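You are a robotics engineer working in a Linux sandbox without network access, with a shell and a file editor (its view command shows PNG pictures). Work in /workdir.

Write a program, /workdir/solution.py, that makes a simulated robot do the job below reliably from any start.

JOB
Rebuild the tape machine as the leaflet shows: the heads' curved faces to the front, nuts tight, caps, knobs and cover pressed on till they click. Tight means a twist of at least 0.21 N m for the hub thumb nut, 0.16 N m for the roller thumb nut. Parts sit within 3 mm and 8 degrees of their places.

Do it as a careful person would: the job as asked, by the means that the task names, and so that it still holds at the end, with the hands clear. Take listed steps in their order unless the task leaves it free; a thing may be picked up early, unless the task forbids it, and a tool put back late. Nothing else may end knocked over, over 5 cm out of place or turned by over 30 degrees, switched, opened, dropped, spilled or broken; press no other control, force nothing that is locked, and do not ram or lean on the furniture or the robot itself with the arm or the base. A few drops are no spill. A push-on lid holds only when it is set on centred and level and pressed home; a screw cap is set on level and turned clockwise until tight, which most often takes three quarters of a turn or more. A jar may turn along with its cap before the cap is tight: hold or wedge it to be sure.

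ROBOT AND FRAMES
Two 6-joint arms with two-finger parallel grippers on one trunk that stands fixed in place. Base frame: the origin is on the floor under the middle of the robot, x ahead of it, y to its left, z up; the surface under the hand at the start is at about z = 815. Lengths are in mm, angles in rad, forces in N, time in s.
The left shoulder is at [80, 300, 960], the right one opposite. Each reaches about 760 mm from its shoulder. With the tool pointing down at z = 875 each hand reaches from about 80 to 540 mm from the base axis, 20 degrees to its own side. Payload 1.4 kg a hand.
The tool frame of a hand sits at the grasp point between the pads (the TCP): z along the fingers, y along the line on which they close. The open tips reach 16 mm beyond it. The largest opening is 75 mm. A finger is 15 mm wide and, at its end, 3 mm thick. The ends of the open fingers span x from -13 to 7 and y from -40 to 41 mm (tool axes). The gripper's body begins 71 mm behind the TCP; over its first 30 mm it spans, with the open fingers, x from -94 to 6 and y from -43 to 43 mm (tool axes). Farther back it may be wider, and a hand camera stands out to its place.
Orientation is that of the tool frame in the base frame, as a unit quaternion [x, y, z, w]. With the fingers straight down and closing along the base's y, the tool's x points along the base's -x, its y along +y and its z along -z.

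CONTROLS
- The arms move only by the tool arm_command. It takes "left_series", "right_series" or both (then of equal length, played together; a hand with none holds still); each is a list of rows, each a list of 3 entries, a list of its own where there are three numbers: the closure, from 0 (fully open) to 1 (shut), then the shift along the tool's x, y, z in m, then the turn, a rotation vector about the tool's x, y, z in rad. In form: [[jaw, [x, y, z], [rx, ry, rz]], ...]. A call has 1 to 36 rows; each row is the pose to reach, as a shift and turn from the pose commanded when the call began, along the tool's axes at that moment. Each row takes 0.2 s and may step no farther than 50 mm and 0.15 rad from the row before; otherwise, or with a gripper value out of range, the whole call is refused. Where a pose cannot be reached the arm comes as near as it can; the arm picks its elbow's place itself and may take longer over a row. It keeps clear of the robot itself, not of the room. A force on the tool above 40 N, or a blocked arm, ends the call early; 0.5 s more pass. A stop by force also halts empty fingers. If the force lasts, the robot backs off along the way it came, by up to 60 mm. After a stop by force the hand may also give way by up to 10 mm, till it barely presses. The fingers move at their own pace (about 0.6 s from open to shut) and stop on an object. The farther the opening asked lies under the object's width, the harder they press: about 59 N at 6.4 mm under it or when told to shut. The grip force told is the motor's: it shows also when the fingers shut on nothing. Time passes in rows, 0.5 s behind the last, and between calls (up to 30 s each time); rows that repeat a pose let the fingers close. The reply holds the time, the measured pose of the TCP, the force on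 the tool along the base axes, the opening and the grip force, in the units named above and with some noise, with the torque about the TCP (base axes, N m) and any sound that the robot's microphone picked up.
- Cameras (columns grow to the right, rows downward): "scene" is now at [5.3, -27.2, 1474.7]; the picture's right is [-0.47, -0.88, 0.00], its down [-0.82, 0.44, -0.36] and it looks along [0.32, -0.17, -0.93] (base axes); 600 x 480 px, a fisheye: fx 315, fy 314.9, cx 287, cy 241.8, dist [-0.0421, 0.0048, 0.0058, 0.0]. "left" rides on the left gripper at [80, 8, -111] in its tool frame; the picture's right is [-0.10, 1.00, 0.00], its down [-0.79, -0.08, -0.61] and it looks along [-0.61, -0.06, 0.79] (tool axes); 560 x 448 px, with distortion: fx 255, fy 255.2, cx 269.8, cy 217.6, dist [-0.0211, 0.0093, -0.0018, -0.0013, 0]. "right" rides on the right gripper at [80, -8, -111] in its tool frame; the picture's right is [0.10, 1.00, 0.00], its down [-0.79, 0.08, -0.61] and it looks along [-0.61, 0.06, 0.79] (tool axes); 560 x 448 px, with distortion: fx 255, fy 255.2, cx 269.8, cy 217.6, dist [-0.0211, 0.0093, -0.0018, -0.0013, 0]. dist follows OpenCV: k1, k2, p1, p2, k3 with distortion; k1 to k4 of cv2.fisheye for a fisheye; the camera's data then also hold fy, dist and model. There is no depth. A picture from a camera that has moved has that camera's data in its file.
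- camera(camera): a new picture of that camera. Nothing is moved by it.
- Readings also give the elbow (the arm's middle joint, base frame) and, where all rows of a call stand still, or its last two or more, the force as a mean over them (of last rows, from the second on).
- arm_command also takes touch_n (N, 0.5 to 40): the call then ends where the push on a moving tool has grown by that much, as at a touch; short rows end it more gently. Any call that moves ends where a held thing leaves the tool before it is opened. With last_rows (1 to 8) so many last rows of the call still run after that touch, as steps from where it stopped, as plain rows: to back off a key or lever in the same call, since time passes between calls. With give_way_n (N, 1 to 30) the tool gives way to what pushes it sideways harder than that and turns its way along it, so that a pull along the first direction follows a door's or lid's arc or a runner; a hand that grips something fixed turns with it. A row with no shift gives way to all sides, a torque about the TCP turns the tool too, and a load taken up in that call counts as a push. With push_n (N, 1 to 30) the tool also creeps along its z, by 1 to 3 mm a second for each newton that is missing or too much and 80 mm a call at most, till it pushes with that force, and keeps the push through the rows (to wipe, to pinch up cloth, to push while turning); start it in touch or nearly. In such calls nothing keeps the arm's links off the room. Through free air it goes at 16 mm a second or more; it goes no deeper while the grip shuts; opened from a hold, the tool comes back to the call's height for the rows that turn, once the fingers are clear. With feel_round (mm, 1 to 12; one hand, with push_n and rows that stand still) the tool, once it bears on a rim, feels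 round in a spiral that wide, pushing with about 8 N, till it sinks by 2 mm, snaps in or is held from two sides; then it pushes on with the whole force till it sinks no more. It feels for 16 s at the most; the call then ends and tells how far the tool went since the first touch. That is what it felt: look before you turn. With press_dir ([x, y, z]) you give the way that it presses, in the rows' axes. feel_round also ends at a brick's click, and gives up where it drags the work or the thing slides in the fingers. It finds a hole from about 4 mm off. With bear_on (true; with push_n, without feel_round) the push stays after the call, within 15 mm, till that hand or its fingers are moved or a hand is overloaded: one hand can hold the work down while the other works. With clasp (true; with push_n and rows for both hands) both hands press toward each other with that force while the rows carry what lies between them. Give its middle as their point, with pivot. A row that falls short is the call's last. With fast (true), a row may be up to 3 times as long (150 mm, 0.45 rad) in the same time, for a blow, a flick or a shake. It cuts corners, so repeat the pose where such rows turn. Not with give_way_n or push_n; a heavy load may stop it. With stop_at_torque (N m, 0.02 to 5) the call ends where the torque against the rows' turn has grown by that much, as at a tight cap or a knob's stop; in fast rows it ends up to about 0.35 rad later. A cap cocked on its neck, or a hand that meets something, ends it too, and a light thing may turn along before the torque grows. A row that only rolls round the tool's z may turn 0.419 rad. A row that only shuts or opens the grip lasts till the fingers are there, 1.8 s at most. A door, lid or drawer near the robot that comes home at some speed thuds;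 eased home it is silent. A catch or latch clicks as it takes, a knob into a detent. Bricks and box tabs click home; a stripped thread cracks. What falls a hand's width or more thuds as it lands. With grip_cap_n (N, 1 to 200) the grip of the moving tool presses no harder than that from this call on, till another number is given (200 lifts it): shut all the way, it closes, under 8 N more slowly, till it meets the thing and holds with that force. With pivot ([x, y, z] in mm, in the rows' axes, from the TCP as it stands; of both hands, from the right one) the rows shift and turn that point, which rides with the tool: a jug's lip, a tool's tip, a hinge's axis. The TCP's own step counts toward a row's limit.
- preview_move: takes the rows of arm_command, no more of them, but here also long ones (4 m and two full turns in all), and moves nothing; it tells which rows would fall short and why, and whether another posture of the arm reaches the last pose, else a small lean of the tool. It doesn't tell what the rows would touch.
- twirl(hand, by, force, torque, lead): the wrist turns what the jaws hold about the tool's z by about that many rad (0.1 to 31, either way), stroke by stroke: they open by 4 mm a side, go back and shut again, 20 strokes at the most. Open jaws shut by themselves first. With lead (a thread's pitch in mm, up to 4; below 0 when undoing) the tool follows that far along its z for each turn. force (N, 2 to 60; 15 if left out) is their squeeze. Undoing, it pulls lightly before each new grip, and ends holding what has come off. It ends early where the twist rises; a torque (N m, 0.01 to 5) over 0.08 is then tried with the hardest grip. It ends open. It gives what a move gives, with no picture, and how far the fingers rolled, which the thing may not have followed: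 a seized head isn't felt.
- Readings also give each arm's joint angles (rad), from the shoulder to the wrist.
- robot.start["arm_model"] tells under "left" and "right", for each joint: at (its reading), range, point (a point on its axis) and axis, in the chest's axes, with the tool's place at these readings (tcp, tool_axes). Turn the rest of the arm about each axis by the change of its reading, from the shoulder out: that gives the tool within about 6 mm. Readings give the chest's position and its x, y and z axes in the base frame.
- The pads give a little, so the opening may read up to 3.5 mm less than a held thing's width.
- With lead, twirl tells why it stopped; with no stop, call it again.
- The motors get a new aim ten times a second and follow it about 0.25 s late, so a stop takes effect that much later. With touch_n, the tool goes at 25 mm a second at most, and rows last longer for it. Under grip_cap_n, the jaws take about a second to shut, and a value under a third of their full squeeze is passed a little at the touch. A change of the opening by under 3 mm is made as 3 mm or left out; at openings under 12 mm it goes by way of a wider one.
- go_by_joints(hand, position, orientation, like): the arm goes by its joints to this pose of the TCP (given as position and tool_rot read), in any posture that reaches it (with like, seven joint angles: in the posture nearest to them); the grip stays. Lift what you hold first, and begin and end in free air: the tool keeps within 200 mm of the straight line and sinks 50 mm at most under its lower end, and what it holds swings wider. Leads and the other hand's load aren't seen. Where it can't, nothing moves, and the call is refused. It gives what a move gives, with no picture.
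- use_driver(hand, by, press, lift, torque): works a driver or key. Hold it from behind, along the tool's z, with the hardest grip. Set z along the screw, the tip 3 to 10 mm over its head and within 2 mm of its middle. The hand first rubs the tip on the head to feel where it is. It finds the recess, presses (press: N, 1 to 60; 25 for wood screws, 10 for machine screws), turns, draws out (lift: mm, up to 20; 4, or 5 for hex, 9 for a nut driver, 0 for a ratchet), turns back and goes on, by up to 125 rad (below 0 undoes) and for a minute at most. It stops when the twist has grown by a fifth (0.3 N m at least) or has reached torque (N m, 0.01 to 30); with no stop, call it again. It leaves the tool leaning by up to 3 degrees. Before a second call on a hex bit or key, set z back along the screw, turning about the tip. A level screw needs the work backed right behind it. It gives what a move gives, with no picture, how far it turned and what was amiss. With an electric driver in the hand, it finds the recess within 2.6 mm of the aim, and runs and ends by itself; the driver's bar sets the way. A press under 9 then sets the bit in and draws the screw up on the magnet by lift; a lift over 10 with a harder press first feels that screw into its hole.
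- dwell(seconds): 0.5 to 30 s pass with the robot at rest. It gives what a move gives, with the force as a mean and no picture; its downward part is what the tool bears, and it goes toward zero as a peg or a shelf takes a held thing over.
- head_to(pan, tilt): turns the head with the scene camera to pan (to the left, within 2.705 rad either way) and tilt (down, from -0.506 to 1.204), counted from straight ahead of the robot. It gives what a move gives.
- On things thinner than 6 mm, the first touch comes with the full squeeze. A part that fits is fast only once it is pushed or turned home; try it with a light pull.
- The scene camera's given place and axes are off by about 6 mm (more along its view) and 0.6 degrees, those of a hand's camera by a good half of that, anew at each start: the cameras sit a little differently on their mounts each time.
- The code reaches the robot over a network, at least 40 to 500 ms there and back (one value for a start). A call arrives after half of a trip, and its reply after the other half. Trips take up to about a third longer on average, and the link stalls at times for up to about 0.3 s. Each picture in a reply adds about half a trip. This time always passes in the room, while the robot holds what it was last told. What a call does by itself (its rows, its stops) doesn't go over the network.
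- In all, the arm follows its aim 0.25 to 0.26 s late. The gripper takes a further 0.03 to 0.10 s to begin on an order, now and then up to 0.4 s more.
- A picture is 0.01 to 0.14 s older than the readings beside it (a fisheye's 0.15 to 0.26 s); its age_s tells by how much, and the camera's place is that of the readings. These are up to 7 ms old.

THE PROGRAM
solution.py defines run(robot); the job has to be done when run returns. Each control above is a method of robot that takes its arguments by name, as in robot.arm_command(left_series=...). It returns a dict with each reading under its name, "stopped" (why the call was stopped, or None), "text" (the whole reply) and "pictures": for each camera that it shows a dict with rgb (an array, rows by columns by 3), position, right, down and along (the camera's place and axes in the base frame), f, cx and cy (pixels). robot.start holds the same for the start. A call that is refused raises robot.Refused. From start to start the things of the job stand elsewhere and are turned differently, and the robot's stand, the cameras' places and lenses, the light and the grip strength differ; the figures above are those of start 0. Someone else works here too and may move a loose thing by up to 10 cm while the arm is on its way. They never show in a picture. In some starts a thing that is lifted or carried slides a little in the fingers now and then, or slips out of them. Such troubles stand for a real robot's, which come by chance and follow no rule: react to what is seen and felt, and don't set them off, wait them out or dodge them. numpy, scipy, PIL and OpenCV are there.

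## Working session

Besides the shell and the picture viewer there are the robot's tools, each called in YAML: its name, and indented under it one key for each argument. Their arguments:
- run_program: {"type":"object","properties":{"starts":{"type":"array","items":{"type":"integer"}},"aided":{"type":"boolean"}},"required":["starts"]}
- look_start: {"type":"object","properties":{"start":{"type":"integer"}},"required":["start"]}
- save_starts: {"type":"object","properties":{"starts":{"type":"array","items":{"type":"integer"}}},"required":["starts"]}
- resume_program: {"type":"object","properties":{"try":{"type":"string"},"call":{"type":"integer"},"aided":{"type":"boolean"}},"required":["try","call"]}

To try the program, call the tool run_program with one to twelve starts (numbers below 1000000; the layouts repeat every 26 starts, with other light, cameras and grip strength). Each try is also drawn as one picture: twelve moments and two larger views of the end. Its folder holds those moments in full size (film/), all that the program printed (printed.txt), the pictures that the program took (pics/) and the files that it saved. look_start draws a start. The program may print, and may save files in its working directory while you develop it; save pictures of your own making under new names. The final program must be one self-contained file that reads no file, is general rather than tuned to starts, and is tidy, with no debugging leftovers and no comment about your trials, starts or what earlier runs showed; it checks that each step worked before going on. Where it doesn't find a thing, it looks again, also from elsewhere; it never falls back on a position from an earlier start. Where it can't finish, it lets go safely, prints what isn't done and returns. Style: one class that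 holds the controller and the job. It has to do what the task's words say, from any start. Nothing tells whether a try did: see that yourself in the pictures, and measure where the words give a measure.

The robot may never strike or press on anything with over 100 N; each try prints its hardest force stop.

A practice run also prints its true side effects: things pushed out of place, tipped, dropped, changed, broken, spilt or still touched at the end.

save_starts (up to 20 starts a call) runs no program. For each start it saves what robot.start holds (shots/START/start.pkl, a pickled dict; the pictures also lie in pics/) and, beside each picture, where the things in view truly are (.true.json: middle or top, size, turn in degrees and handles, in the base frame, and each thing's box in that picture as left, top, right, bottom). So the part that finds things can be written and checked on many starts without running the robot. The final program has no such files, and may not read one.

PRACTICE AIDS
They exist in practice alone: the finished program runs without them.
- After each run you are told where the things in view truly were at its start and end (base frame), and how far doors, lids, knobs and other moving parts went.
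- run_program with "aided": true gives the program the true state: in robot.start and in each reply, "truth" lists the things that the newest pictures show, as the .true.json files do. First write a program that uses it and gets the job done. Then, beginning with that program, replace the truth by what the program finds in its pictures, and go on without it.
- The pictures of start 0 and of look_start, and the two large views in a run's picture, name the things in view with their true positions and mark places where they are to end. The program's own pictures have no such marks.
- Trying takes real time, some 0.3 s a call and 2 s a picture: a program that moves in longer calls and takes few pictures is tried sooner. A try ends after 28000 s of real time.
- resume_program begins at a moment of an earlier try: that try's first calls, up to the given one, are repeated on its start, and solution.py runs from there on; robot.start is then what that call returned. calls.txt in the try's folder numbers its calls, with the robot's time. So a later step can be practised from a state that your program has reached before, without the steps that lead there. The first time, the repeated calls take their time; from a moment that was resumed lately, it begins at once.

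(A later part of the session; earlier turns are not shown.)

```bash
cd /workdir/dev; sed -n 1,118p src/30_cam.py
```

```text
# ----------------------------------------------------------------------------------------------------------- cameras

def pixels(view, points):
    """Where points given in the camera's own frame appear in its picture."""
    x, y, z = np.moveaxis(points, -1, 0)
    k = view.distortion
    if view.fisheye:
        radius = np.hypot(x, y) + 1e-9
        angle = np.arctan2(radius, z)
        scale = angle * np.polyval([k[3], k[2], k[1], k[0], 1], angle ** 2) / radius
        return np.stack([x * scale, y * scale], -1) * view.focal + view.centre
    depth = np.maximum(z, np.hypot(x, y) / 3 + 1e-9)
    x, y = x / depth, y / depth
    r2 = x * x + y * y
    scale = 1 + r2 * (k[0] + r2 * (k[1] + r2 * k[4]))
    return np.stack([x * scale + 2 * k[2] * x * y + k[3] * (r2 + 2 * x * x),
                     y * scale + 2 * k[3] * x * y + k[2] * (r2 + 2 * y * y)], -1) * view.focal + view.centre


def project(view, points):
    return pixels(view, (points - view.pose[:3, 3]) @ view.pose[:3, :3])


def sample(image, spots):
    flat = spots.reshape(-1, 2).astype(np.float32)
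    rows = np.resize(flat, (len(flat) // 512 + 1, 512, 2))
    values = cv2.remap(image, rows, None, cv2.INTER_LINEAR, borderMode=cv2.BORDER_CONSTANT)
    return values.reshape(-1, *image.shape[2:])[:len(flat)].reshape(spots.shape[:-1] + image.shape[2:])


def in_sight(view, points, hidden=None):
    spots = np.round(project(view, points)).astype(int)
    rows, columns = view.image.shape[:2]
    inside = (spots > 3).all(-1) & (spots < (columns - 4, rows - 4)).all(-1)
    hidden = view.hidden if hidden is None else hidden
    return inside & (hidden[np.clip(spots[..., 1], 0, rows - 1), np.clip(spots[..., 0], 0, columns - 1)] == 0)


def outlines(view, bodies, margin=0):
    """A mask of what convex bodies, each given by its corners, cover in the picture."""
    mask = np.zeros(view.image.shape[:2], np.uint8)
    for corners in bodies:
        if ((corners - view.pose[:3, 3]) @ view.pose[:3, 2]).max() > 0:
            hull = cv2.convexHull(np.round(project(view, corners) * 8).astype(np.int32))
            cv2.fillConvexPoly(mask, hull, 1, shift=3)
    return cv2.dilate(mask, cv2.getStructuringElement(cv2.MORPH_ELLIPSE, (2 * margin + 1,) * 2))


def plan_grid(low, high, step, height):
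    return vectors(np.arange(low[0], high[0], step)[:, None], np.arange(low[1], high[1], step)[None], height)


# ------------------------------------------------------------------------------------------------------ edge fitting
# An edge sample is a row of: place (3), direction along the edge (3), direction to its outer side (3), the weights of
# red, green and blue in what rises toward that side (3; all 0: any change of colour), and 1 for a thin dark line.

def edge_samples(places, along, outward, colour=(0, 0, 0), line=0):
    columns = [np.broadcast_to(np.asarray(c, float), np.shape(places)) for c in (places, along, outward, colour)]
    return np.column_stack(columns + [np.full(len(places), line)])


def straight_edge(first, last, count, outward, colour=(0, 0, 0)):
    first, last = np.array(first, float), np.array(last, float)
    return edge_samples(first + np.outer((np.arange(count) + 0.5) / count, last - first), unit(last - first),
                        outward, colour)


def deck_edges(eye):
    """The edges of the deck that are seen from a place, sampled the more closely the nearer they are."""
    red, blue, grey, cool = (1, 0, 0), (0, 0, 1), np.array([0.3, 0.5, 0.2]), (-1, 0, 1)
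    edges = [straight_edge((124.3, -182, 0), (124.3, 182, 0), 180, (-1, 0, 0), red),
             straight_edge((-124.7, -182, 0), (-124.7, 182, 0), 180, (1, 0, 0), red)]
    blocks = [(-40.1, 0, 16.93, 49.94, 0, 3.56, blue)]
    for side in (1, -1):
        blocks += [(59.9, side * 29.94, 17.24, 27.27, 0, 3.69, grey), (59.96, side * 29.94, 15.15, 25.2, 2.71, 2.71, -grey)]
        for y, near, far, count, sense, colour in ((187.52, 0, 1.44, 120, -1, blue), (199.64, 1.44, TABLE + 5, 60, 1, cool)):
            z = near if side * eye[1] < y else far
            edges.append(straight_edge((-120, side * y, z), (120, side * y, z), count, (0, side * sense, 0), colour))
        ring = circle(120)
        edges.append(edge_samples(ring * 35.83 + (55, side * 115, 0), np.cross(ring, UP), ring, grey, 1))
    for x, y, deep, wide, foot, top, colour in blocks:
        for side in (1, -1):
            z = foot if side * (eye[0] - x) > deep else top
            edges.append(straight_edge((x + side * deep, y - wide + 2.5, z), (x + side * deep, y + wide - 2.5, z),
                                       int(wide / 0.8), (side, 0, 0), colour))
            z = foot if side * (eye[1] - y) > wide else top
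            edges.append(straight_edge((x - deep + 2.5, y + side * wide, z), (x + deep - 2.5, y + side * wide, z),
                                       int(deep / 0.7), (0, side, 0), colour))
    edges = np.vstack(edges)
    return edges[np.arange(len(edges)) % np.clip(np.round(np.linalg.norm(edges[:, :3] - eye, axis=1) / 75), 1, 3) == 0]


def edges_in_picture(view, edges, frame):
    """The samples' pixels and outward normals, for edges given in a frame."""
    spots, ahead, outside = (project(view, carried(frame, edges[:, :3] + step))
                             for step in (0, 0.3 * edges[:, 3:6], 0.3 * edges[:, 6:9]))
    normals = unit(ahead - spots)[:, ::-1] * (-1, 1)
    return spots, normals * np.where(((outside - spots) * normals).sum(1) < 0, -1, 1)[:, None]


def seek_edges(view, edges, spots, normals, reach):
    """Along each normal: how far off the edge lies, in pixels, and how strong it is."""
    steps = np.arange(-reach - 3, reach + 3.01, 0.5)
    lines = spots[:, None] + steps[:, None] * normals[:, None]
    across = (normals[:, ::-1] * (-1, 1))[:, None]
    profile = sum(sample(view.image, lines + k * across) for k in (-1, 0, 1)) / 3
    level = gaussian_filter1d(profile.mean(2), 5, axis=1) + 15
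    slope = gaussian_filter1d(profile, 1.4, axis=1, order=1) * 6
    colour = edges[:, None, 9:12]
    response = np.where(colour.any(2), (slope * colour).sum(2), np.sqrt((slope ** 2).mean(2)))
    groove = gaussian_filter1d((profile * colour).sum(2), 1.6, axis=1, order=2) * 60
    response, steps = (np.where(edges[:, 12:] > 0, groove, response) / level)[:, 5:-5], steps[6:-6]
    before, here, after = response[:, :-2], response[:, 1:-1], response[:, 2:]
    peak = (here >= before) & (here > after)
    best = np.argmax(np.where(peak, np.minimum(here, 0.5) * np.exp(-(steps / reach) ** 2), -1), 1)
    before, here, after, peak = (a[np.arange(len(best)), best] for a in (before, here, after, peak))
    return steps[best] + 0.25 * np.clip((before - after) / np.minimum(before - 2 * here + after, -1e-6), -1, 1), here * peak
```

```bash
cd /workdir/dev; cat src/45_find.py
```

```text
# ---------------------------------------------------------------------------------------------------- finding things

def part_faces(kind):
    """Spots on a part, as rows of place (3), normal (3), area and the number of their paint."""
    top, side, patch = (list(PAINTS).index(kind.paints[i]) for i in (0, 1, -1))
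    half, step = kind.box or (kind.grip / 2,) * 2, max(2.5, kind.radius / 5.5)
    x, y = (np.ravel(a) for a in np.meshgrid(*((np.arange(n) + 0.5) / n * 2 * h - h for h in half for n in [round(2 * h / step)])))
    area, radius, paint = 4 * half[0] * half[1] / len(x), np.hypot(x, y), np.full(len(x), top)
    if kind.box:
        along, head = np.linspace(-0.8, 0.8, 5), kind.name != "head cover"
        rim = np.vstack([vectors(*pair, 0) for s in (1, -1) for pair in ((along, s), (s, along))])
        normals, rim = np.trunc(rim), rim * (*half, 0)
        plain = (rim[:, 0] > -5.5) | (not head)
        rim, normals = rim[plain], normals[plain]
        widths, kept = np.abs(normals[:, :2]) @ half[::-1] * 2 / 5, (x > head_front(y)) | (not head)
        paint[x < -5.5] = patch
    else:
        normals = circle(14)
        rim, widths = normals * half[0], np.full(14, 2 * np.pi * half[0] / 14)
        kept = (radius < half[0] - 0.5) & (radius > kind.profile[-1, 0])
        if kind.name == "pinch roller":
            paint[radius < 9.3] = patch
    faces = [np.column_stack([vectors(x, y, kind.height), np.tile(UP, (len(x), 1)), np.full(len(x), area), paint])[kept]]
    for share in (0.2, 0.5, 0.8)[kind.fit == "screw":]:
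        faces.append(np.column_stack([rim + share * kind.height * UP, normals, widths * kind.height / 3, np.full(len(rim), side)]))
    return np.vstack(faces)


FACES = {name: part_faces(kind) for name, kind in KINDS.items()}


def tones(image):
    """Colours as brightness, redness and greenness."""
    red, green, blue = np.moveaxis(np.log(image + 8), -1, 0)
    return np.stack([(red + green + blue) / 3, red - blue, green - (red + blue) / 2], -1)


def tone_density(tone, paint):
    """How likely tones, taken against the table's, are for a paint: its middle tone and its spread."""
    middle, spread = np.array(paint, np.float32).reshape(2, 3)
    return (1 + (((tone - middle) / spread) ** 2).sum(-1) / 5) ** -4 * (0.073 / spread.prod())


def lines_of_sight(view):
    """The direction in which every other pixel of every other row looks."""
    def direction(slopes):
        size = np.linalg.norm(slopes, axis=-1, keepdims=True) + 1e-9
        return np.concatenate([slopes * np.sin(size) / size, np.cos(size)] if view.fisheye else [slopes, 1 + 0 * size], -1)

    wanted = np.stack(np.meshgrid(*(np.arange(0.5, count, 2) for count in view.image.shape[1::-1])), -1)
    slopes = (wanted - view.centre) / view.focal
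    for _ in range(4):
        slopes += (wanted - pixels(view, direction(slopes))) / view.focal
    return unit(direction(slopes)) @ view.pose[:3, :3].T


def read_colours(view, table, solids):
    """Note for each pixel how far it can see, whether it shows bare table, and how much it speaks for each paint."""
    def enlarged(layer):
        return cv2.resize(layer.astype(np.float32), view.image.shape[1::-1], interpolation=cv2.INTER_NEAREST)

    eye, rays = view.pose[:3, 3], lines_of_sight(view)
    to_table = (TABLE - eye[2]) / np.minimum(rays[..., 2], -1e-3)
    blocked = first_hits(eye, rays, solids, 2.0)
    blocked[rays @ view.pose[:3, 2] < 0.45] = 0
    view.depth = enlarged(np.minimum(blocked, 2000)) * (view.hidden == 0)
    ground = eye + rays * to_table[..., None]
    view.solids = [[*solid[:6], TABLE - 50, solid[7]] for solid in solids if solid[6] == TABLE]
    clear = (to_table < first_hits(eye, rays, view.solids, 6 if view.located else 14)) & (to_table < blocked)
    view.open = (enlarged(clear & (distances(ground - 20 * UP, [table]) < -4)) > 0) & (view.hidden == 0)
    tone = tones(cv2.GaussianBlur(view.image, (0, 0), 0.6))
    near = view.open & (enlarged((np.abs(ground[..., :2] - (20, 0)) < (210, 560)).all(-1)) > 0)
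    if near.sum() < 2000:
        return False
    tone -= np.median(tone[near], 0)
    for widening in (2.5, 1.5):
        bare = np.exp(-((tone / np.multiply(BARE_TABLE[3:], widening)) ** 2).sum(-1) / 2) * view.open
        sums = cv2.GaussianBlur(cv2.resize(np.dstack([tone * bare[..., None], bare]), None, None, 0.125, 0.125, cv2.INTER_AREA), (0, 0), 5)
        tone -= cv2.resize(sums[..., :3] / (sums[..., 3:] + 0.02), view.image.shape[1::-1])
    tone[view.image.min(2) > 238] = (0.6, 0.5, -0.035)
    bare, other = 0.9 * tone_density(tone, BARE_TABLE), 0.1 * tone_density(tone, ANY_PAINT)
    view.tone, view.bare = tone, (bare / (bare + other) * view.open).astype(np.float32)
    view.explained = view.bare
    view.evidence = [(np.log(0.15 + 0.85 * tone_density(tone, paint) / (bare + other)) * np.where(view.open, 1, 0.25)).astype(np.float32)
                     for paint in PAINTS.values()]
    return True


def likeness(view, kind, frames):
    """For a part at each of the poses: how much the colours speak for it, the area that shows, and its whole area."""
    faces = FACES[kind.name]
    points = carried(frames, faces[:, :3])
    toward = view.pose[:3, 3] - points
    spots, distance = project(view, points), np.linalg.norm(toward, axis=-1)
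    area = np.maximum(((faces[:, 3:6] @ np.swapaxes(frames[:, :3, :3], 1, 2)) * toward).sum(-1), 0) / distance * faces[:, 6]
    shown = area * (sample(view.depth, spots) > distance - 4)
    score = sum((sample(view.evidence[int(paint)], spots[:, faces[:, 7] == paint]) * shown[:, faces[:, 7] == paint]).sum(1)
                for paint in set(faces[:, 7]))
    return score, shown.sum(1), area.sum(1)


def best_match(view, kind, places):
    """The pose near some places at which a part fits the colours best."""
    yaws = np.arange(0, np.pi * (1 if kind.name == "head cover" else 2), np.pi / 6) if kind.box else np.zeros(1)
    frames = pose(places[:, None], about(2, yaws)).reshape(-1, 4, 4)
    step, match = max(3.0, kind.radius / 6), None
    while step > 0.6:
        score, shown, whole = likeness(view, kind, frames)
        score += 150 * np.minimum(distances(carried(frames, part_hull(kind)[::2]), view.solids).min(1) + 3, 0)
        best = np.argmax(score)
        if match and score[best] < match.score + 1:
            step /= 2
        match = Record(kind=kind, pose=frames[best], score=score[best], shown=shown[best], whole=whole[best])
        turns = np.array([0, 1, -1] if kind.box else [0]) * step / kind.radius
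        frames = (match.pose @ pose(NEIGHBOURS[:, None] * step, about(2, turns))).reshape(-1, 4, 4)
    return match


def find_parts(view, places):
    """What stands at any of the places: for each thing, the best match of every kind."""
    eye, found = view.pose[:3, 3], []
    foreign = cv2.GaussianBlur(view.open - view.bare, (0, 0), 1)
    in_view = sample(view.depth, project(view, places + 14 * UP)) > np.linalg.norm(places - eye, axis=-1) - 20
    places = places[in_view & (np.max([sample(foreign, project(view, places + height * UP)) for height in (8, 13)], 0) > 0.4)]
    if not 0 < len(places) < 30000:
        return found
    scores = np.max([likeness(view, kind, pose(places))[0] for kind in KINDS.values() if kind.name != "head cover"], 0)
    for _ in range(40):
        if scores.max() < 40:
            break
        place = places[np.argmax(scores)]
        off = np.linalg.norm(places - place, axis=1)
        matches = [best_match(view, kind, places[off < kind.radius + 4][::1 + int(kind.radius ** 2 / 150)]) for kind in KINDS.values()]
        best = max(matches, key=lambda match: match.score)
        hull = carried(best.pose, part_hull(best.kind))
        covered, around = (outlines(view, [hull], margin) for margin in (2, int(6 + 12 * view.focal[0] / np.linalg.norm(place - eye))))
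        around = (around > covered) & view.open
        if (best.score > 0.6 * best.shown and best.shown > 0.2 * best.whole and view.open[covered > 0].mean() > 0.3
                and view.bare[around].sum() > 0.4 * around.sum()):
            found.append(matches)
            view.explained = np.maximum(view.explained, covered)
            for layer in view.evidence:
                layer[covered > 0] = np.minimum(layer[covered > 0], 0)
        scores[(off < 8) | (sample(covered, project(view, places + 10 * UP)) > 0)] = 0
    return found


def leaflet_solids(frame):
    """The leaflet leans back on its stand; the frame lies in the middle of its front edge."""
    return [block(*(frame[:2, 3] + frame[:2, 0] * (96 + 12 * step)), 96 - 12 * step, 210, TABLE, TABLE + 53 * (step + 1), heading_of(frame))
            for step in range(5)]


def find_furnishings(views):
    """The table's top, and as solids the leaflet and the other large things on it."""
    def foreignness(points):
        """1 where the pictures show no bare table, -1 where they do, 0 where they can't tell."""
        return np.mean([sample(view.open - 2 * view.bare, project(view, points)) for view in views], 0)

    grid = plan_grid((-500, -1000), (900, 1000), 5, TABLE)
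    shown = foreignness(grid)
    count, labels, sizes, _ = cv2.connectedComponentsWithStats(cv2.erode((shown < -0.2).astype(np.uint8), np.ones((5, 5))))
    near = [label for label in range(1, count) if sizes[label, 4] > 200 and np.abs(grid[labels == label][:, :2]).max(1).min() < 300]
    centre, size, turn = cv2.minAreaRect(grid[np.isin(labels, near)][:, :2].astype(np.float32))
    table = block(*centre, size[0] / 2 + 10, size[1] / 2 + 10, TABLE - 100, TABLE, np.radians(turn))

    along = np.linspace(-200, 200, 21)
    rises = np.linspace(5, 60, 8)
    inner = np.vstack([vectors(2, along, 5)] + [vectors(rises * 0.45, side * 203, rises) for side in (1, -1)])
    outer = np.vstack([vectors(-8, along, 0)] + [vectors(rises * 0.45, side * 222, rises) for side in (1, -1)])
    frames = pose(plan_grid((130, -450), (480, 450), 10, TABLE).reshape(-1, 1, 3), about(2, np.arange(-0.5, 0.51, 0.05))).reshape(-1, 4, 4)
    for step in (5, 3, 2, 1, 0):
        scores = np.concatenate([(foreignness(carried(some, inner)) - foreignness(carried(some, outer))).mean(1)
                                 for some in np.array_split(frames, 1 + len(frames) // 5000)])
        leaflet = frames[np.argmax(scores)]
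        frames = (leaflet @ pose(NEIGHBOURS[:, None] * step, about(2, np.array([0, 1, -1]) * step / 250))).reshape(-1, 4, 4)
    solids = leaflet_solids(leaflet) if scores.max() > 0.4 else []

    covered = (shown > 0) & (distances(grid - 20 * UP, [table], 1) < -5)
    for view in views:
        covered &= unblocked(grid, view.pose[:3, 3], solids, 10)
    thickness = 5 * cv2.distanceTransform(cv2.morphologyEx(covered.astype(np.uint8), cv2.MORPH_CLOSE, np.ones((3, 3))), cv2.DIST_L2, 5)
    while thickness.max() > 48:
        middle = grid.reshape(-1, 3)[np.argmax(thickness)]
        ring = circle(40)
        middles = middle + plan_grid((-40, -40), (41, 41), 3, 0).reshape(-1, 1, 3)
        contrast = foreignness(middles + ring * (SPOOL_RADIUS - 5) + 12 * UP) - foreignness(middles + ring * (SPOOL_RADIUS + 9) + 6 * UP)
        middle, radius = middles[np.argmax(contrast.mean(1)), 0], max(thickness.max(), SPOOL_RADIUS) + 8
        solids.append(cylinder(*middle[:2], radius, TABLE, TABLE + 18))
        thickness[np.linalg.norm(grid - middle, axis=-1) < radius + 20] = 0
    return table, solids
```

```bash
cd /workdir/dev; cat src/50_class.py src/55_see.py
```

```text
class TapeMachineJob:
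    """The controller of both arms and the job they do."""

    def __init__(self, robot):
        self.robot = robot
        self.arms = {hand: self.describe_arm(hand) for hand in HANDS}
        self.parts = []
        self.fixtures = machine_solids() + [block(0, 0, 2000, 2000, TABLE - 100, TABLE)]
        self.table = self.fixtures[-1]
        self.deck = self.working = self.spots = self.sharpness = None
        self.clicked = False
        self.note_readings(robot.start)
        for arm in self.arms.values():
            arm.aim = arm.told = arm.reading

    # ------------------------------------------------------------------------------------------------------ readings

    def describe_arm(self, hand):
        start = self.robot.start
        model = start["arm_model"][hand]
        used = [0, 1, 3, 4, 5, 6]
        points = np.array(model["point"])[used] + start["chest position"]
        axes = unit(np.array(model["axis"])[used])
        tool = pose(np.add(model["tcp"], start["chest position"]),
                    Rotation.from_matrix(np.transpose(model["tool_axes"])).as_matrix())
        wrist = points[4] + axes[4] * ((points[5] - points[4]) @ axes[4])
        arm = Record(hand=hand, side=1 if hand == "left" else -1, foot=np.r_[points[0, :2], points[1, 2]],
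                     shoulder=np.linalg.norm((points[1] - points[0])[:2]),
                     links=np.linalg.norm(np.diff([*points[1:4], wrist], axis=0), axis=1),
                     hand_offset=(tool[:3, 3] - wrist) @ tool[:3, :3], mount=from_twist(CAMERA_MOUNTS[hand]),
                     base=pose((0, 0, -PANEL_HEIGHT)), errors=0 * ARM_ERRORS, spread=np.diag(ARM_ERRORS ** 2),
                     sightings=[], finger_sightings=[], offset=np.eye(4), jaw=FULL_OPENING, load=None, width=0.0,
                     rows=[], bias=np.eye(4), fell_short=False, viewpoints=None, last_view=None)
        senses = np.sign([axes[0, 2], 1, 1, 1, axes[4] @ np.cross(axes[3], points[3] - wrist), -axes[5] @ tool[:3, 2]])
        ends = np.array(model["range"])[used].T - np.array(model["at"])[used]
        arm.limits = np.sort(arm_angles(arm, tool) + senses * ends, axis=0)
        arm.limits[0, 2] = STRAIGHTEST_ELBOW
        return arm

    def note_readings(self, reply):
        for hand, arm in self.arms.items():
            arm.reading = pose(reply[hand + "_position"], Rotation.from_quat(reply[hand + "_tool_rot"]).as_matrix())
            arm.angles = arm_angles(arm, arm.reading)
            arm.opening = reply[hand + "_gripper_width"]
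            arm.force, arm.moment = np.array(reply[hand + "_contact_force"]), np.array(reply[hand + "_moment"])
        self.clicked |= any(sound in reply["text"].partition("heard")[2] for sound in ("snap", "click"))
        return reply

    @staticmethod
    def tool(arm):
        return arm.offset @ true_tool(arm, arm.angles)

    @staticmethod
    def aimed(arm):
        """Where the tool would truly be if the arm stood just as it was last told."""
        return true_tool(arm, arm_angles(arm, arm.aim))

    def held_pose(self, arm):
        return self.tool(arm) @ arm.load.in_hand

    # -------------------------------------------------------------------------------------------------------- motion

    def send(self, arm, aims, wait=True, may_stop=False, **options):
        """Play poses of the base frame, one a row.  Without wait they are kept back, to go out with the next ones.

        Returns whether the robot stopped short of their end.
        """
        arm.rows += [(float(1 - arm.jaw / FULL_OPENING), aim) for aim in aims]
        arm.aim = aims[-1]
        while wait and arm.rows:
            twists = to_twist(inverse(arm.told) @ np.array([aim for _, aim in arm.rows[:36]]))
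            count = np.argmax(np.r_[np.linalg.norm(twists[:, 3:], axis=1), np.inf] > 2.95)
            rows, arm.rows = arm.rows[:count], arm.rows[count:]
            series = [[jaw, (twist[:3] / 1000).tolist(), twist[3:].tolist()] for (jaw, _), twist in zip(rows, twists)]
            try:
                reply = self.note_readings(self.robot.arm_command(**{arm.hand + "_series": series}, **options))
            except self.robot.Refused as refusal:
                arm.rows, arm.aim = [], arm.told
                raise Trouble(f"a move was refused: {refusal}")
            arm.told = rows[-1][1]
            arm.fell_short |= "out of reach" in reply["text"]
            if "out of reach" in reply["text"]: say('  SHORT',reply["text"].partition("the arm can:")[2].split('\n')[0]) #DBG
            if reply["stopped"]:
                arm.rows, arm.aim, arm.told = [], arm.reading, arm.reading
                if may_stop:
                    return True
                raise Trouble(reply["stopped"])
        return False

    def follow(self, arm, path, pace=45.0, ending=(), **options):
        """Run through joint angles, given close together, at up to pace mm a row, easing in and out.

        The ending holds joint angles for rows that follow as they are.
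        """
        aims = np.concatenate([[arm.aim], arm_frames(arm, path)[0]])
        steps = to_twist(inverse(aims[:-1]) @ aims[1:])
        costs = np.maximum(np.linalg.norm(steps[:, :3], axis=1) / pace,
                           np.linalg.norm(steps[:, 3:], axis=1) / np.minimum(0.4 if options.get("fast") else 0.14, pace / 200))
        covered = np.r_[0, np.cumsum(costs + 1e-9)]
        speeds = np.r_[0.5, np.ones(max(0, int(np.ceil(covered[-1] - 1.35)))), 0.6, 0.25]
        marks = np.interp(np.cumsum(speeds) / speeds.sum() * covered[-1], covered, np.arange(len(covered)))
        index = np.minimum(marks.astype(int), len(steps) - 1)
        rows = aims[index] @ from_twist(steps[index] * (marks - index)[:, None])
        return self.send(arm, np.concatenate([rows, arm_frames(arm, np.reshape(ending, (-1, 6)))[0]]), **options)

    def move_straight(self, arm, goal, pace=25.0, shake=False, **options):
        """With shake, a dying shake at the end frees the joints from their friction."""
        path = angles_for(arm, between(self.aimed(arm), goal, np.linspace(0.1, 1, 10)))
        ending = path[-1] + np.outer([1.5, 1.5, -1.1, -1.1, 0.8, 0.8, -0.5, -0.5, 0.25, 0], DITHER) if shake else ()
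        return self.follow(arm, path, pace, ending, **options)

    def note_bias(self, arm):
        """Note by how much the arm's aim lies off its tool, while that stands in free air."""
        arm.bias = self.aimed(arm) @ inverse(self.tool(arm))

    def shift(self, arm, goal, pace=12.0, **options):
        """Move by as much as the tool truly is from a goal."""
        self.note_bias(arm)
        return self.move_straight(arm, arm.bias @ goal, pace, **options)

    def settle(self, arm, goal, tolerance):
        """Bring the tool to a pose in free air, exactly above all in x and y."""
        for attempt in range(4):
            miss = (goal - self.tool(arm))[:3, 3]
            say('    settle',miss) #DBG
            if np.hypot(*miss[:2]) < tolerance and abs(miss[2]) < 4 or attempt == 3:
                return
            self.shift(arm, between(self.tool(arm), goal, 0.8 if attempt else 1.0), shake=True)

    def set_jaw(self, arm, opening, **options):
        arm.jaw = float(np.clip(opening, 0, FULL_OPENING))
        return self.send(arm, np.array([arm.aim] * 2), **options)

    @staticmethod
    def parking_angles(arm):
        return arm_angles(arm, pose(arm.foot + about(2, 1.45 * arm.side) @ (250, 0, 35), tool_axes(1.45 * arm.side, 0)))

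    # ------------------------------------------------------------------------------------------ pictures, calibration

    def take_picture(self, camera):
        picture = self.robot.camera(camera=camera)["pictures"][camera]
        axes = Rotation.from_matrix(np.transpose([picture["right"], picture["down"], picture["along"]])).as_matrix()
        image = np.asarray(picture["rgb"], np.float32)
        return Record(image=image, told=pose(picture["position"], axes), hidden=np.zeros(image.shape[:2], np.uint8),
                      focal=np.array([picture["f"], picture.get("fy", picture["f"])]),
                      centre=np.array([picture["cx"], picture["cy"]]), fisheye=picture.get("model") == "fisheye",
                      distortion=np.array(picture.get("dist", np.zeros(5)), float), located=False, doubt=np.full(3, 10.0), arm=None)

    @staticmethod
    def camera_pose(arm, angles, errors):
        return true_tool(arm, angles, errors) @ true_mount(arm, errors[..., 16:22])

    def camera_slopes(self, arm, angles):
        """The camera's poses at these readings, and how each moves with each of the arm's errors."""
        nudges = np.vstack([0 * ARM_ERRORS, np.diag(ARM_ERRORS * 1e-3)])
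        poses = self.camera_pose(arm, angles[:, None], arm.errors + nudges)
        slopes = to_twist(inverse(poses[:, :1]) @ poses[:, 1:]) / (ARM_ERRORS * 1e-3)[:, None]
        return poses[:, 0], np.swapaxes(slopes, 1, 2)

    @staticmethod
    def play_spread(slopes):
        by_play = slopes[..., 6:12] * JOINT_PLAY
        return by_play @ np.swapaxes(by_play, -1, -2) + np.diag([0.2] * 3 + [0.0007] * 3) ** 2

    def calibrate(self, arm):
        """Fit the arm's errors to all the camera poses that the deck has shown."""
        angles, seen, spreads = (np.reshape([sighting[i] for sighting in arm.sightings], (-1, *shape))
                                 for i, shape in enumerate([(6,), (4, 4), (6, 6)]))
        for _ in range(3):
            poses, slopes = self.camera_slopes(arm, angles)
            misses = to_twist(inverse(poses) @ seen)
            weights = np.linalg.inv(spreads + self.play_spread(slopes))
            weights /= 1 + (np.einsum("ni,nij,nj->n", misses, weights, misses) * (len(angles) > 6) / 40)[:, None, None]
            information = np.diag(ARM_ERRORS ** -2.0) + np.einsum("nia,nij,njb->ab", slopes, weights, slopes)
            pull = np.einsum("nia,nij,nj->a", slopes, weights, misses) - arm.errors / ARM_ERRORS ** 2
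            if arm.finger_sightings:
                mounts, spreads_of_mounts = zip(*arm.finger_sightings)
                weight = np.linalg.inv(np.mean(spreads_of_mounts, 0) + np.diag([0.3] * 3 + [0.002] * 3) ** 2)
                information[16:22, 16:22] += weight
                pull[16:22] += weight @ (np.median(mounts, 0) - arm.errors[16:22])
            arm.spread = np.linalg.inv(information)
            arm.errors = arm.errors + arm.spread @ pull

    def locate(self, view, spread):
        """Correct a view's pose by the deck's edges.  Returns the fit, or None where too little of the deck shows."""
        def deck_for(twist):
            return view.pose @ inverse(from_twist(twist)) @ inverse(view.pose)

        edges, fit = deck_edges(view.pose[:3, 3]), None
        edges = edges[unblocked(edges[:, :3], view.pose[:3, 3], self.solids(fixed=False), 2)]
        if np.sqrt(np.trace(spread[3:, 3:])) + np.sqrt(np.trace(spread[:3, :3])) / 400 < 0.03:
            fit = fit_edges(view, lambda eye: edges, deck_for, spread * 4)
        if fit is None or fit.seen > 60 and fit.share < 0.6:
            wider = spread + np.diag([2.5] * 3 + [0.006] * 3) ** 2
            fit = fit_edges(view, lambda eye: edges, deck_for, wider * 4, search_edges(view, edges, deck_for, wider))
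        fit = fit if fit.hits >= 50 and fit.share >= 0.6 else None
        if fit:
            view.pose = view.pose @ from_twist(fit.values)
        ahead = view.pose[:3, :3] @ np.c_[np.eye(3), np.cross(np.eye(3), 140 * UP).T]
        view.doubt = np.sqrt(np.diag(ahead @ (fit.spread if fit else spread * 4) @ ahead.T))
        view.located = bool(fit) and (view.fisheye or view.doubt.max() < 0.8)
        return fit

    def sight_fingers(self, arm, view):
        """Learn from the fingers' outlines how the camera sits on its hand."""
        view.pose = np.eye(4)
        edges = finger_edges(arm.opening)
        fit = fit_edges(view, lambda eye: edges, lambda errors: inverse(true_mount(arm, errors)),
                        np.diag(ARM_ERRORS[16:22] * 1.3) ** 2, arm.errors[16:22], reaches=(14, 10, 6, 4, 2, 2))
        if fit.share > 0.7:
            arm.finger_sightings.append((fit.values, fit.spread))
            self.calibrate(arm)

    def look(self, arm):
        """A picture from a hand, with the camera's and the tool's true poses."""
        view = self.take_picture(arm.hand)
        angles = arm_angles(arm, view.told @ inverse(arm.mount))
        if arm.load is None and arm.opening > 30 and len(arm.finger_sightings) < 5:
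            self.sight_fingers(arm, view)
        (camera,), (slopes,) = self.camera_slopes(arm, angles[None])
        view.arm, view.pose, view.tool = arm, arm.offset @ camera, arm.offset @ true_tool(arm, angles)
        view.hidden = outlines(view, [carried(view.tool, body) for body in gripper_bodies(arm.opening)], 3)
        if arm.load:
            hull = carried(view.tool @ arm.load.in_hand, part_hull(arm.load.kind))
            view.hidden |= outlines(view, [np.vstack([hull, hull - 6 * UP])], 6)
        expected = view.pose
        fit = self.locate(view, slopes @ arm.spread @ slopes.T + self.play_spread(slopes))
        if fit:
            view.tool = view.pose @ inverse(expected) @ view.tool
            arm.sightings.append((angles, view.pose, np.linalg.inv(fit.information + np.diag([1e-3] * 3 + [10] * 3))))
            self.calibrate(arm)
        view.angles, view.fit, arm.offset, arm.last_view = angles, fit, view.tool @ inverse(true_tool(arm, angles)), view
        return view

    def look_with_head(self, pan, tilt):
        self.note_readings(self.robot.head_to(pan=float(pan), tilt=float(tilt)))
        self.note_readings(self.robot.dwell(seconds=0.5))
        view = self.take_picture("scene")
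        view.pose = view.told if self.deck is None else inverse(self.deck) @ view.told
        return view

    def find_deck(self):
        """Look about for the machine and make its frame the frame of all work."""
        pattern = np.full((76, 116, 3), (55, 100, 140), np.float32)
        for colour, x, y, deep, wide in (((130, 80, 55), 0, 0, 125, 200), ((170, 168, 155), 0, 0, 125, 188),
                                         ((170, 125, 25), -40, 0, 17, 50), ((235, 230, 190), 60, 0, 15, 55)):
            pattern[round(38 + (x - deep) / 4):round(38 + (x + deep) / 4),
                    round(58 + (y - wide) / 4):round(58 + (y + wide) / 4)] = colour
        for pan, tilt in ((0, 0.95), (0.5, 0.95), (-0.5, 0.95), (0, 0.6)):
            view = self.look_with_head(pan, tilt)
            grid, matches = plan_grid((0, -800), (1000, 800), 4, PANEL_HEIGHT), []
            for turn in np.arange(-0.6, 0.61, 0.04):
                points = grid @ about(2, turn).T
                match = cv2.matchTemplate(sample(view.image, project(view, points)), pattern, cv2.TM_CCOEFF_NORMED)
                row, column = np.unravel_index(np.argmax(match), match.shape)
                matches.append((match.max(), pose(points[row + 38, column + 58], about(2, turn))))
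            view.pose = inverse(max(matches, key=lambda match: match[0])[1]) @ view.told
            if self.locate(view, np.diag([8] * 3 + [0.015] * 3) ** 2):
                deck = view.told @ inverse(view.pose)
                self.deck = pose((*deck[:2, 3], PANEL_HEIGHT), about(2, heading_of(deck)))
                for arm in self.arms.values():
                    arm.base = inverse(self.deck)
                base = inverse(self.deck)
                self.fixtures.append(block(*base[:2, 3], 163, 420, 778 - PANEL_HEIGHT, 855 - PANEL_HEIGHT, heading_of(base)))
                return view
        raise Trouble("the tape machine was not found")


    # ------------------------------------------------------------------------------------------- what is on the table

    def blockers(self, view):
        """All that may hide a loose part in a picture."""
        solids = [solid for solid in self.fixtures if solid[7] > TABLE] + [
            solid for part in self.parts if part.pose[2, 3] > TABLE + 30 for solid in part_solids(part.kind, part.pose)]
        for arm in self.arms.values():
            joints = carried(arm.base, arm_frames(arm, arm.angles)[1])
            hand = carried(self.tool(arm), np.array([(-20, 0, -25), (-45, 0, -90), (60, 0, -115)], float))
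            for x, y, z in np.vstack([*np.linspace(joints[:-1], joints[1:], 4), hand]):
                if np.linalg.norm((x, y, z) - view.pose[:3, 3]) > 220 or arm is not view.arm:
                    solids.append(block(x, y, 60, 60, z - 55, z + 55))
        return solids

    def observe(self, view, reach=None):
        """Bring the list of things on the table up to date with a picture.  Returns those that it shows."""
        if not read_colours(view, self.table, self.blockers(view)):
            return []
        eye, shown = view.pose[:3, 3], []
        reach = reach or view.focal[0] * (4.0 if view.fisheye else 2.2)
        ranges = np.linalg.norm(self.spots - eye, axis=1)
        clear = (sample(view.depth, project(view, self.spots + 10 * UP)) > ranges - 10) & (ranges < reach)
        self.sharpness = np.maximum(self.sharpness, clear * view.focal[0] / ranges)
        loose = [part for part in self.parts if part.pose[2, 3] < TABLE + 30 and part.in_hand is None]
        for matches in find_parts(view, self.spots[ranges < reach]):
            best = max(matches, key=lambda match: match.score)
            sharpness = best.shown / best.whole * view.focal[0] / np.linalg.norm(best.pose[:3, 3] - eye)
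            gaps = [np.linalg.norm((part.pose - best.pose)[:3, 3]) / max(26, part.kind.radius + 6, best.kind.radius + 6) for part in loose]
            if min(gaps, default=1) < 1:
                part = loose[np.argmin(gaps)]
            else:
                part = new_part(best.kind, best.pose)
                self.parts.append(part)
            if not any(part is other for other in shown):
                shown.append(part)
                part.votes = part.votes + sharpness ** 3 * np.array([match.score / best.score for match in matches]).clip(0)
                match = matches[np.argmax(part.votes)]
                sharpness *= (best.shown / best.whole) ** 2 * (1 if view.located or np.linalg.norm(best.pose[:3, 3] - eye) < 260 else 0.3)
                if sharpness > 0.6 * part.sharpness or match.kind is not part.kind:
                    part.kind, part.pose, part.sharpness = match.kind, match.pose, max(sharpness, part.sharpness)
        for part in loose:
            distance = np.linalg.norm(part.pose[:3, 3] - eye)
            if not any(part is other for other in shown) and view.focal[0] / distance > min(0.7, part.sharpness):
                spots = project(view, carried(part.pose, FACES[part.kind.name][:, :3]))
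                visible = sample(view.open.astype(np.float32), spots) > 0.9
                if visible.mean() > 0.5 and sample(view.explained, spots)[visible].mean() > 0.8:
                    self.forget(part)
        return shown

    def forget(self, part, *frames):
        """Give up a part's place; the table round it, and round other poses, wants looking at again."""
        self.parts = [other for other in self.parts if other is not part]
        for frame in frames or [part.pose]:
            self.sharpness[np.linalg.norm((self.spots - frame[:3, 3])[:, :2], axis=1) < 150] = 0

    def survey_with_head(self):
        for arm in self.arms.values():
            self.park(arm)
        views = [self.look_with_head(np.arctan2(*self.deck[1::-1, 3]) / 2 + pan, 0.95) for pan in (-0.45, 0.45, 0)]
        for view in views:
            self.locate(view, np.diag([8] * 3 + [0.015] * 3) ** 2)
        if self.spots is None:
            self.table, solids = find_furnishings([view for view in views if read_colours(view, self.table, self.blockers(view))])
            self.fixtures += solids
            spots = plan_grid((-400, -800), (500, 800), 4, TABLE).reshape(-1, 3)
            reach = np.min([np.linalg.norm((spots - carried(arm.base, arm.foot[None]))[:, :2], axis=1) for arm in self.arms.values()], 0)
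            self.spots = spots[self.on_table(spots, 6) & (distances(spots + 10 * UP, self.fixtures, 8) > 4) & (reach < 800)]
            self.sharpness = np.zeros(len(self.spots))
        for view in views:
            self.observe(view)

    def on_table(self, points, margin):
        x, y, yaw, deep, wide = self.table[:5]
        return (np.abs((points - (x, y, 0)) @ about(2, yaw))[..., :2] < (deep - margin, wide - margin)).all(-1)

    def viewpoints(self, arm):
        """Joint angles at which a hand stands in free air with its camera looking down."""
        if arm.viewpoints is None:
            swing, out, height, turn, pitch = np.random.default_rng(0).uniform(
                (-1.1, 150, 70, -1.9, -0.7), (1.1, 680, 330, 1.9, 0.8), (12000, 5)).T
            foot = carried(arm.base, arm.foot[None])[0]
            tools = pose(vectors(foot[0] + out * np.cos(swing), foot[1] + out * np.sin(swing), height), tool_axes(swing + turn, pitch))
            angles = angles_for(arm, tools)
            angles = angles[(joint_room(arm, angles) > 0.08) & (arm.side * carried(self.deck, tools[:, :3, 3])[:, 1] > -120)]
            arm.viewpoints = angles[self.clearance(arm, angles, FULL_OPENING, self.fixtures, most=40) > 22][:1500]
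        return arm.viewpoints

    def look_for(self, points, wanted=0.0, arms=None):
        """Take the picture that adds most to the sharpness, in pixels per mm, with which points have been seen."""
        options = []
        for arm in arms or self.arms.values():
            angles, view = self.viewpoints(arm), arm.last_view
            cameras = self.camera_pose(arm, angles, arm.errors)
            eyes, lens = cameras[:, None, :3, 3], Record(**{**vars(view), "pose": np.eye(4)})
            lens.hidden = outlines(lens, [carried(inverse(arm.mount), body) for body in gripper_bodies(FULL_OPENING)], 15)
            lens.hidden[:20] = lens.hidden[:, :20] = lens.hidden[:, -20:] = 1
            seen = (in_sight(lens, carried(inverse(cameras), points))
                    & unblocked(points, eyes, self.walls(), 4))
            sharpness = np.minimum(view.focal[0] / np.linalg.norm(points - eyes, axis=-1), 1.2) * unit(eyes - points)[..., 2] ** 0.3
            gains = (seen * np.maximum(sharpness - wanted, 0)).sum(1)
            gains *= 1 + 0.3 * in_sight(lens, carried(inverse(cameras), DECK_CORNERS)).mean(1) + 0.1 * (arm is self.working)
            best = np.argsort(-gains)[:60]
            best = best[np.argmax(self.clearance(arm, angles[best], FULL_OPENING, self.solids(), most=20) > 15)]
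            options.append((gains[best], arm, best))
        _, arm, index = max(options, key=lambda option: option[0])
        angles, arm.viewpoints = arm.viewpoints[index], np.delete(arm.viewpoints, index, 0)
        self.use(arm)
        arm.jaw = FULL_OPENING
        self.travel(arm, true_tool(arm, angles))
        return self.look(arm)

    def survey_with_hands(self):
        """Look once at what has been seen worst."""
        urgent = np.flatnonzero(self.sharpness < 0.2)
        chosen = np.r_[urgent[::1 + len(urgent) // 250], np.arange(0, len(self.spots), 1 + len(self.spots) // 150)]
        self.observe(self.look_for(self.spots[chosen] + 12 * UP, self.sharpness[chosen]))
```

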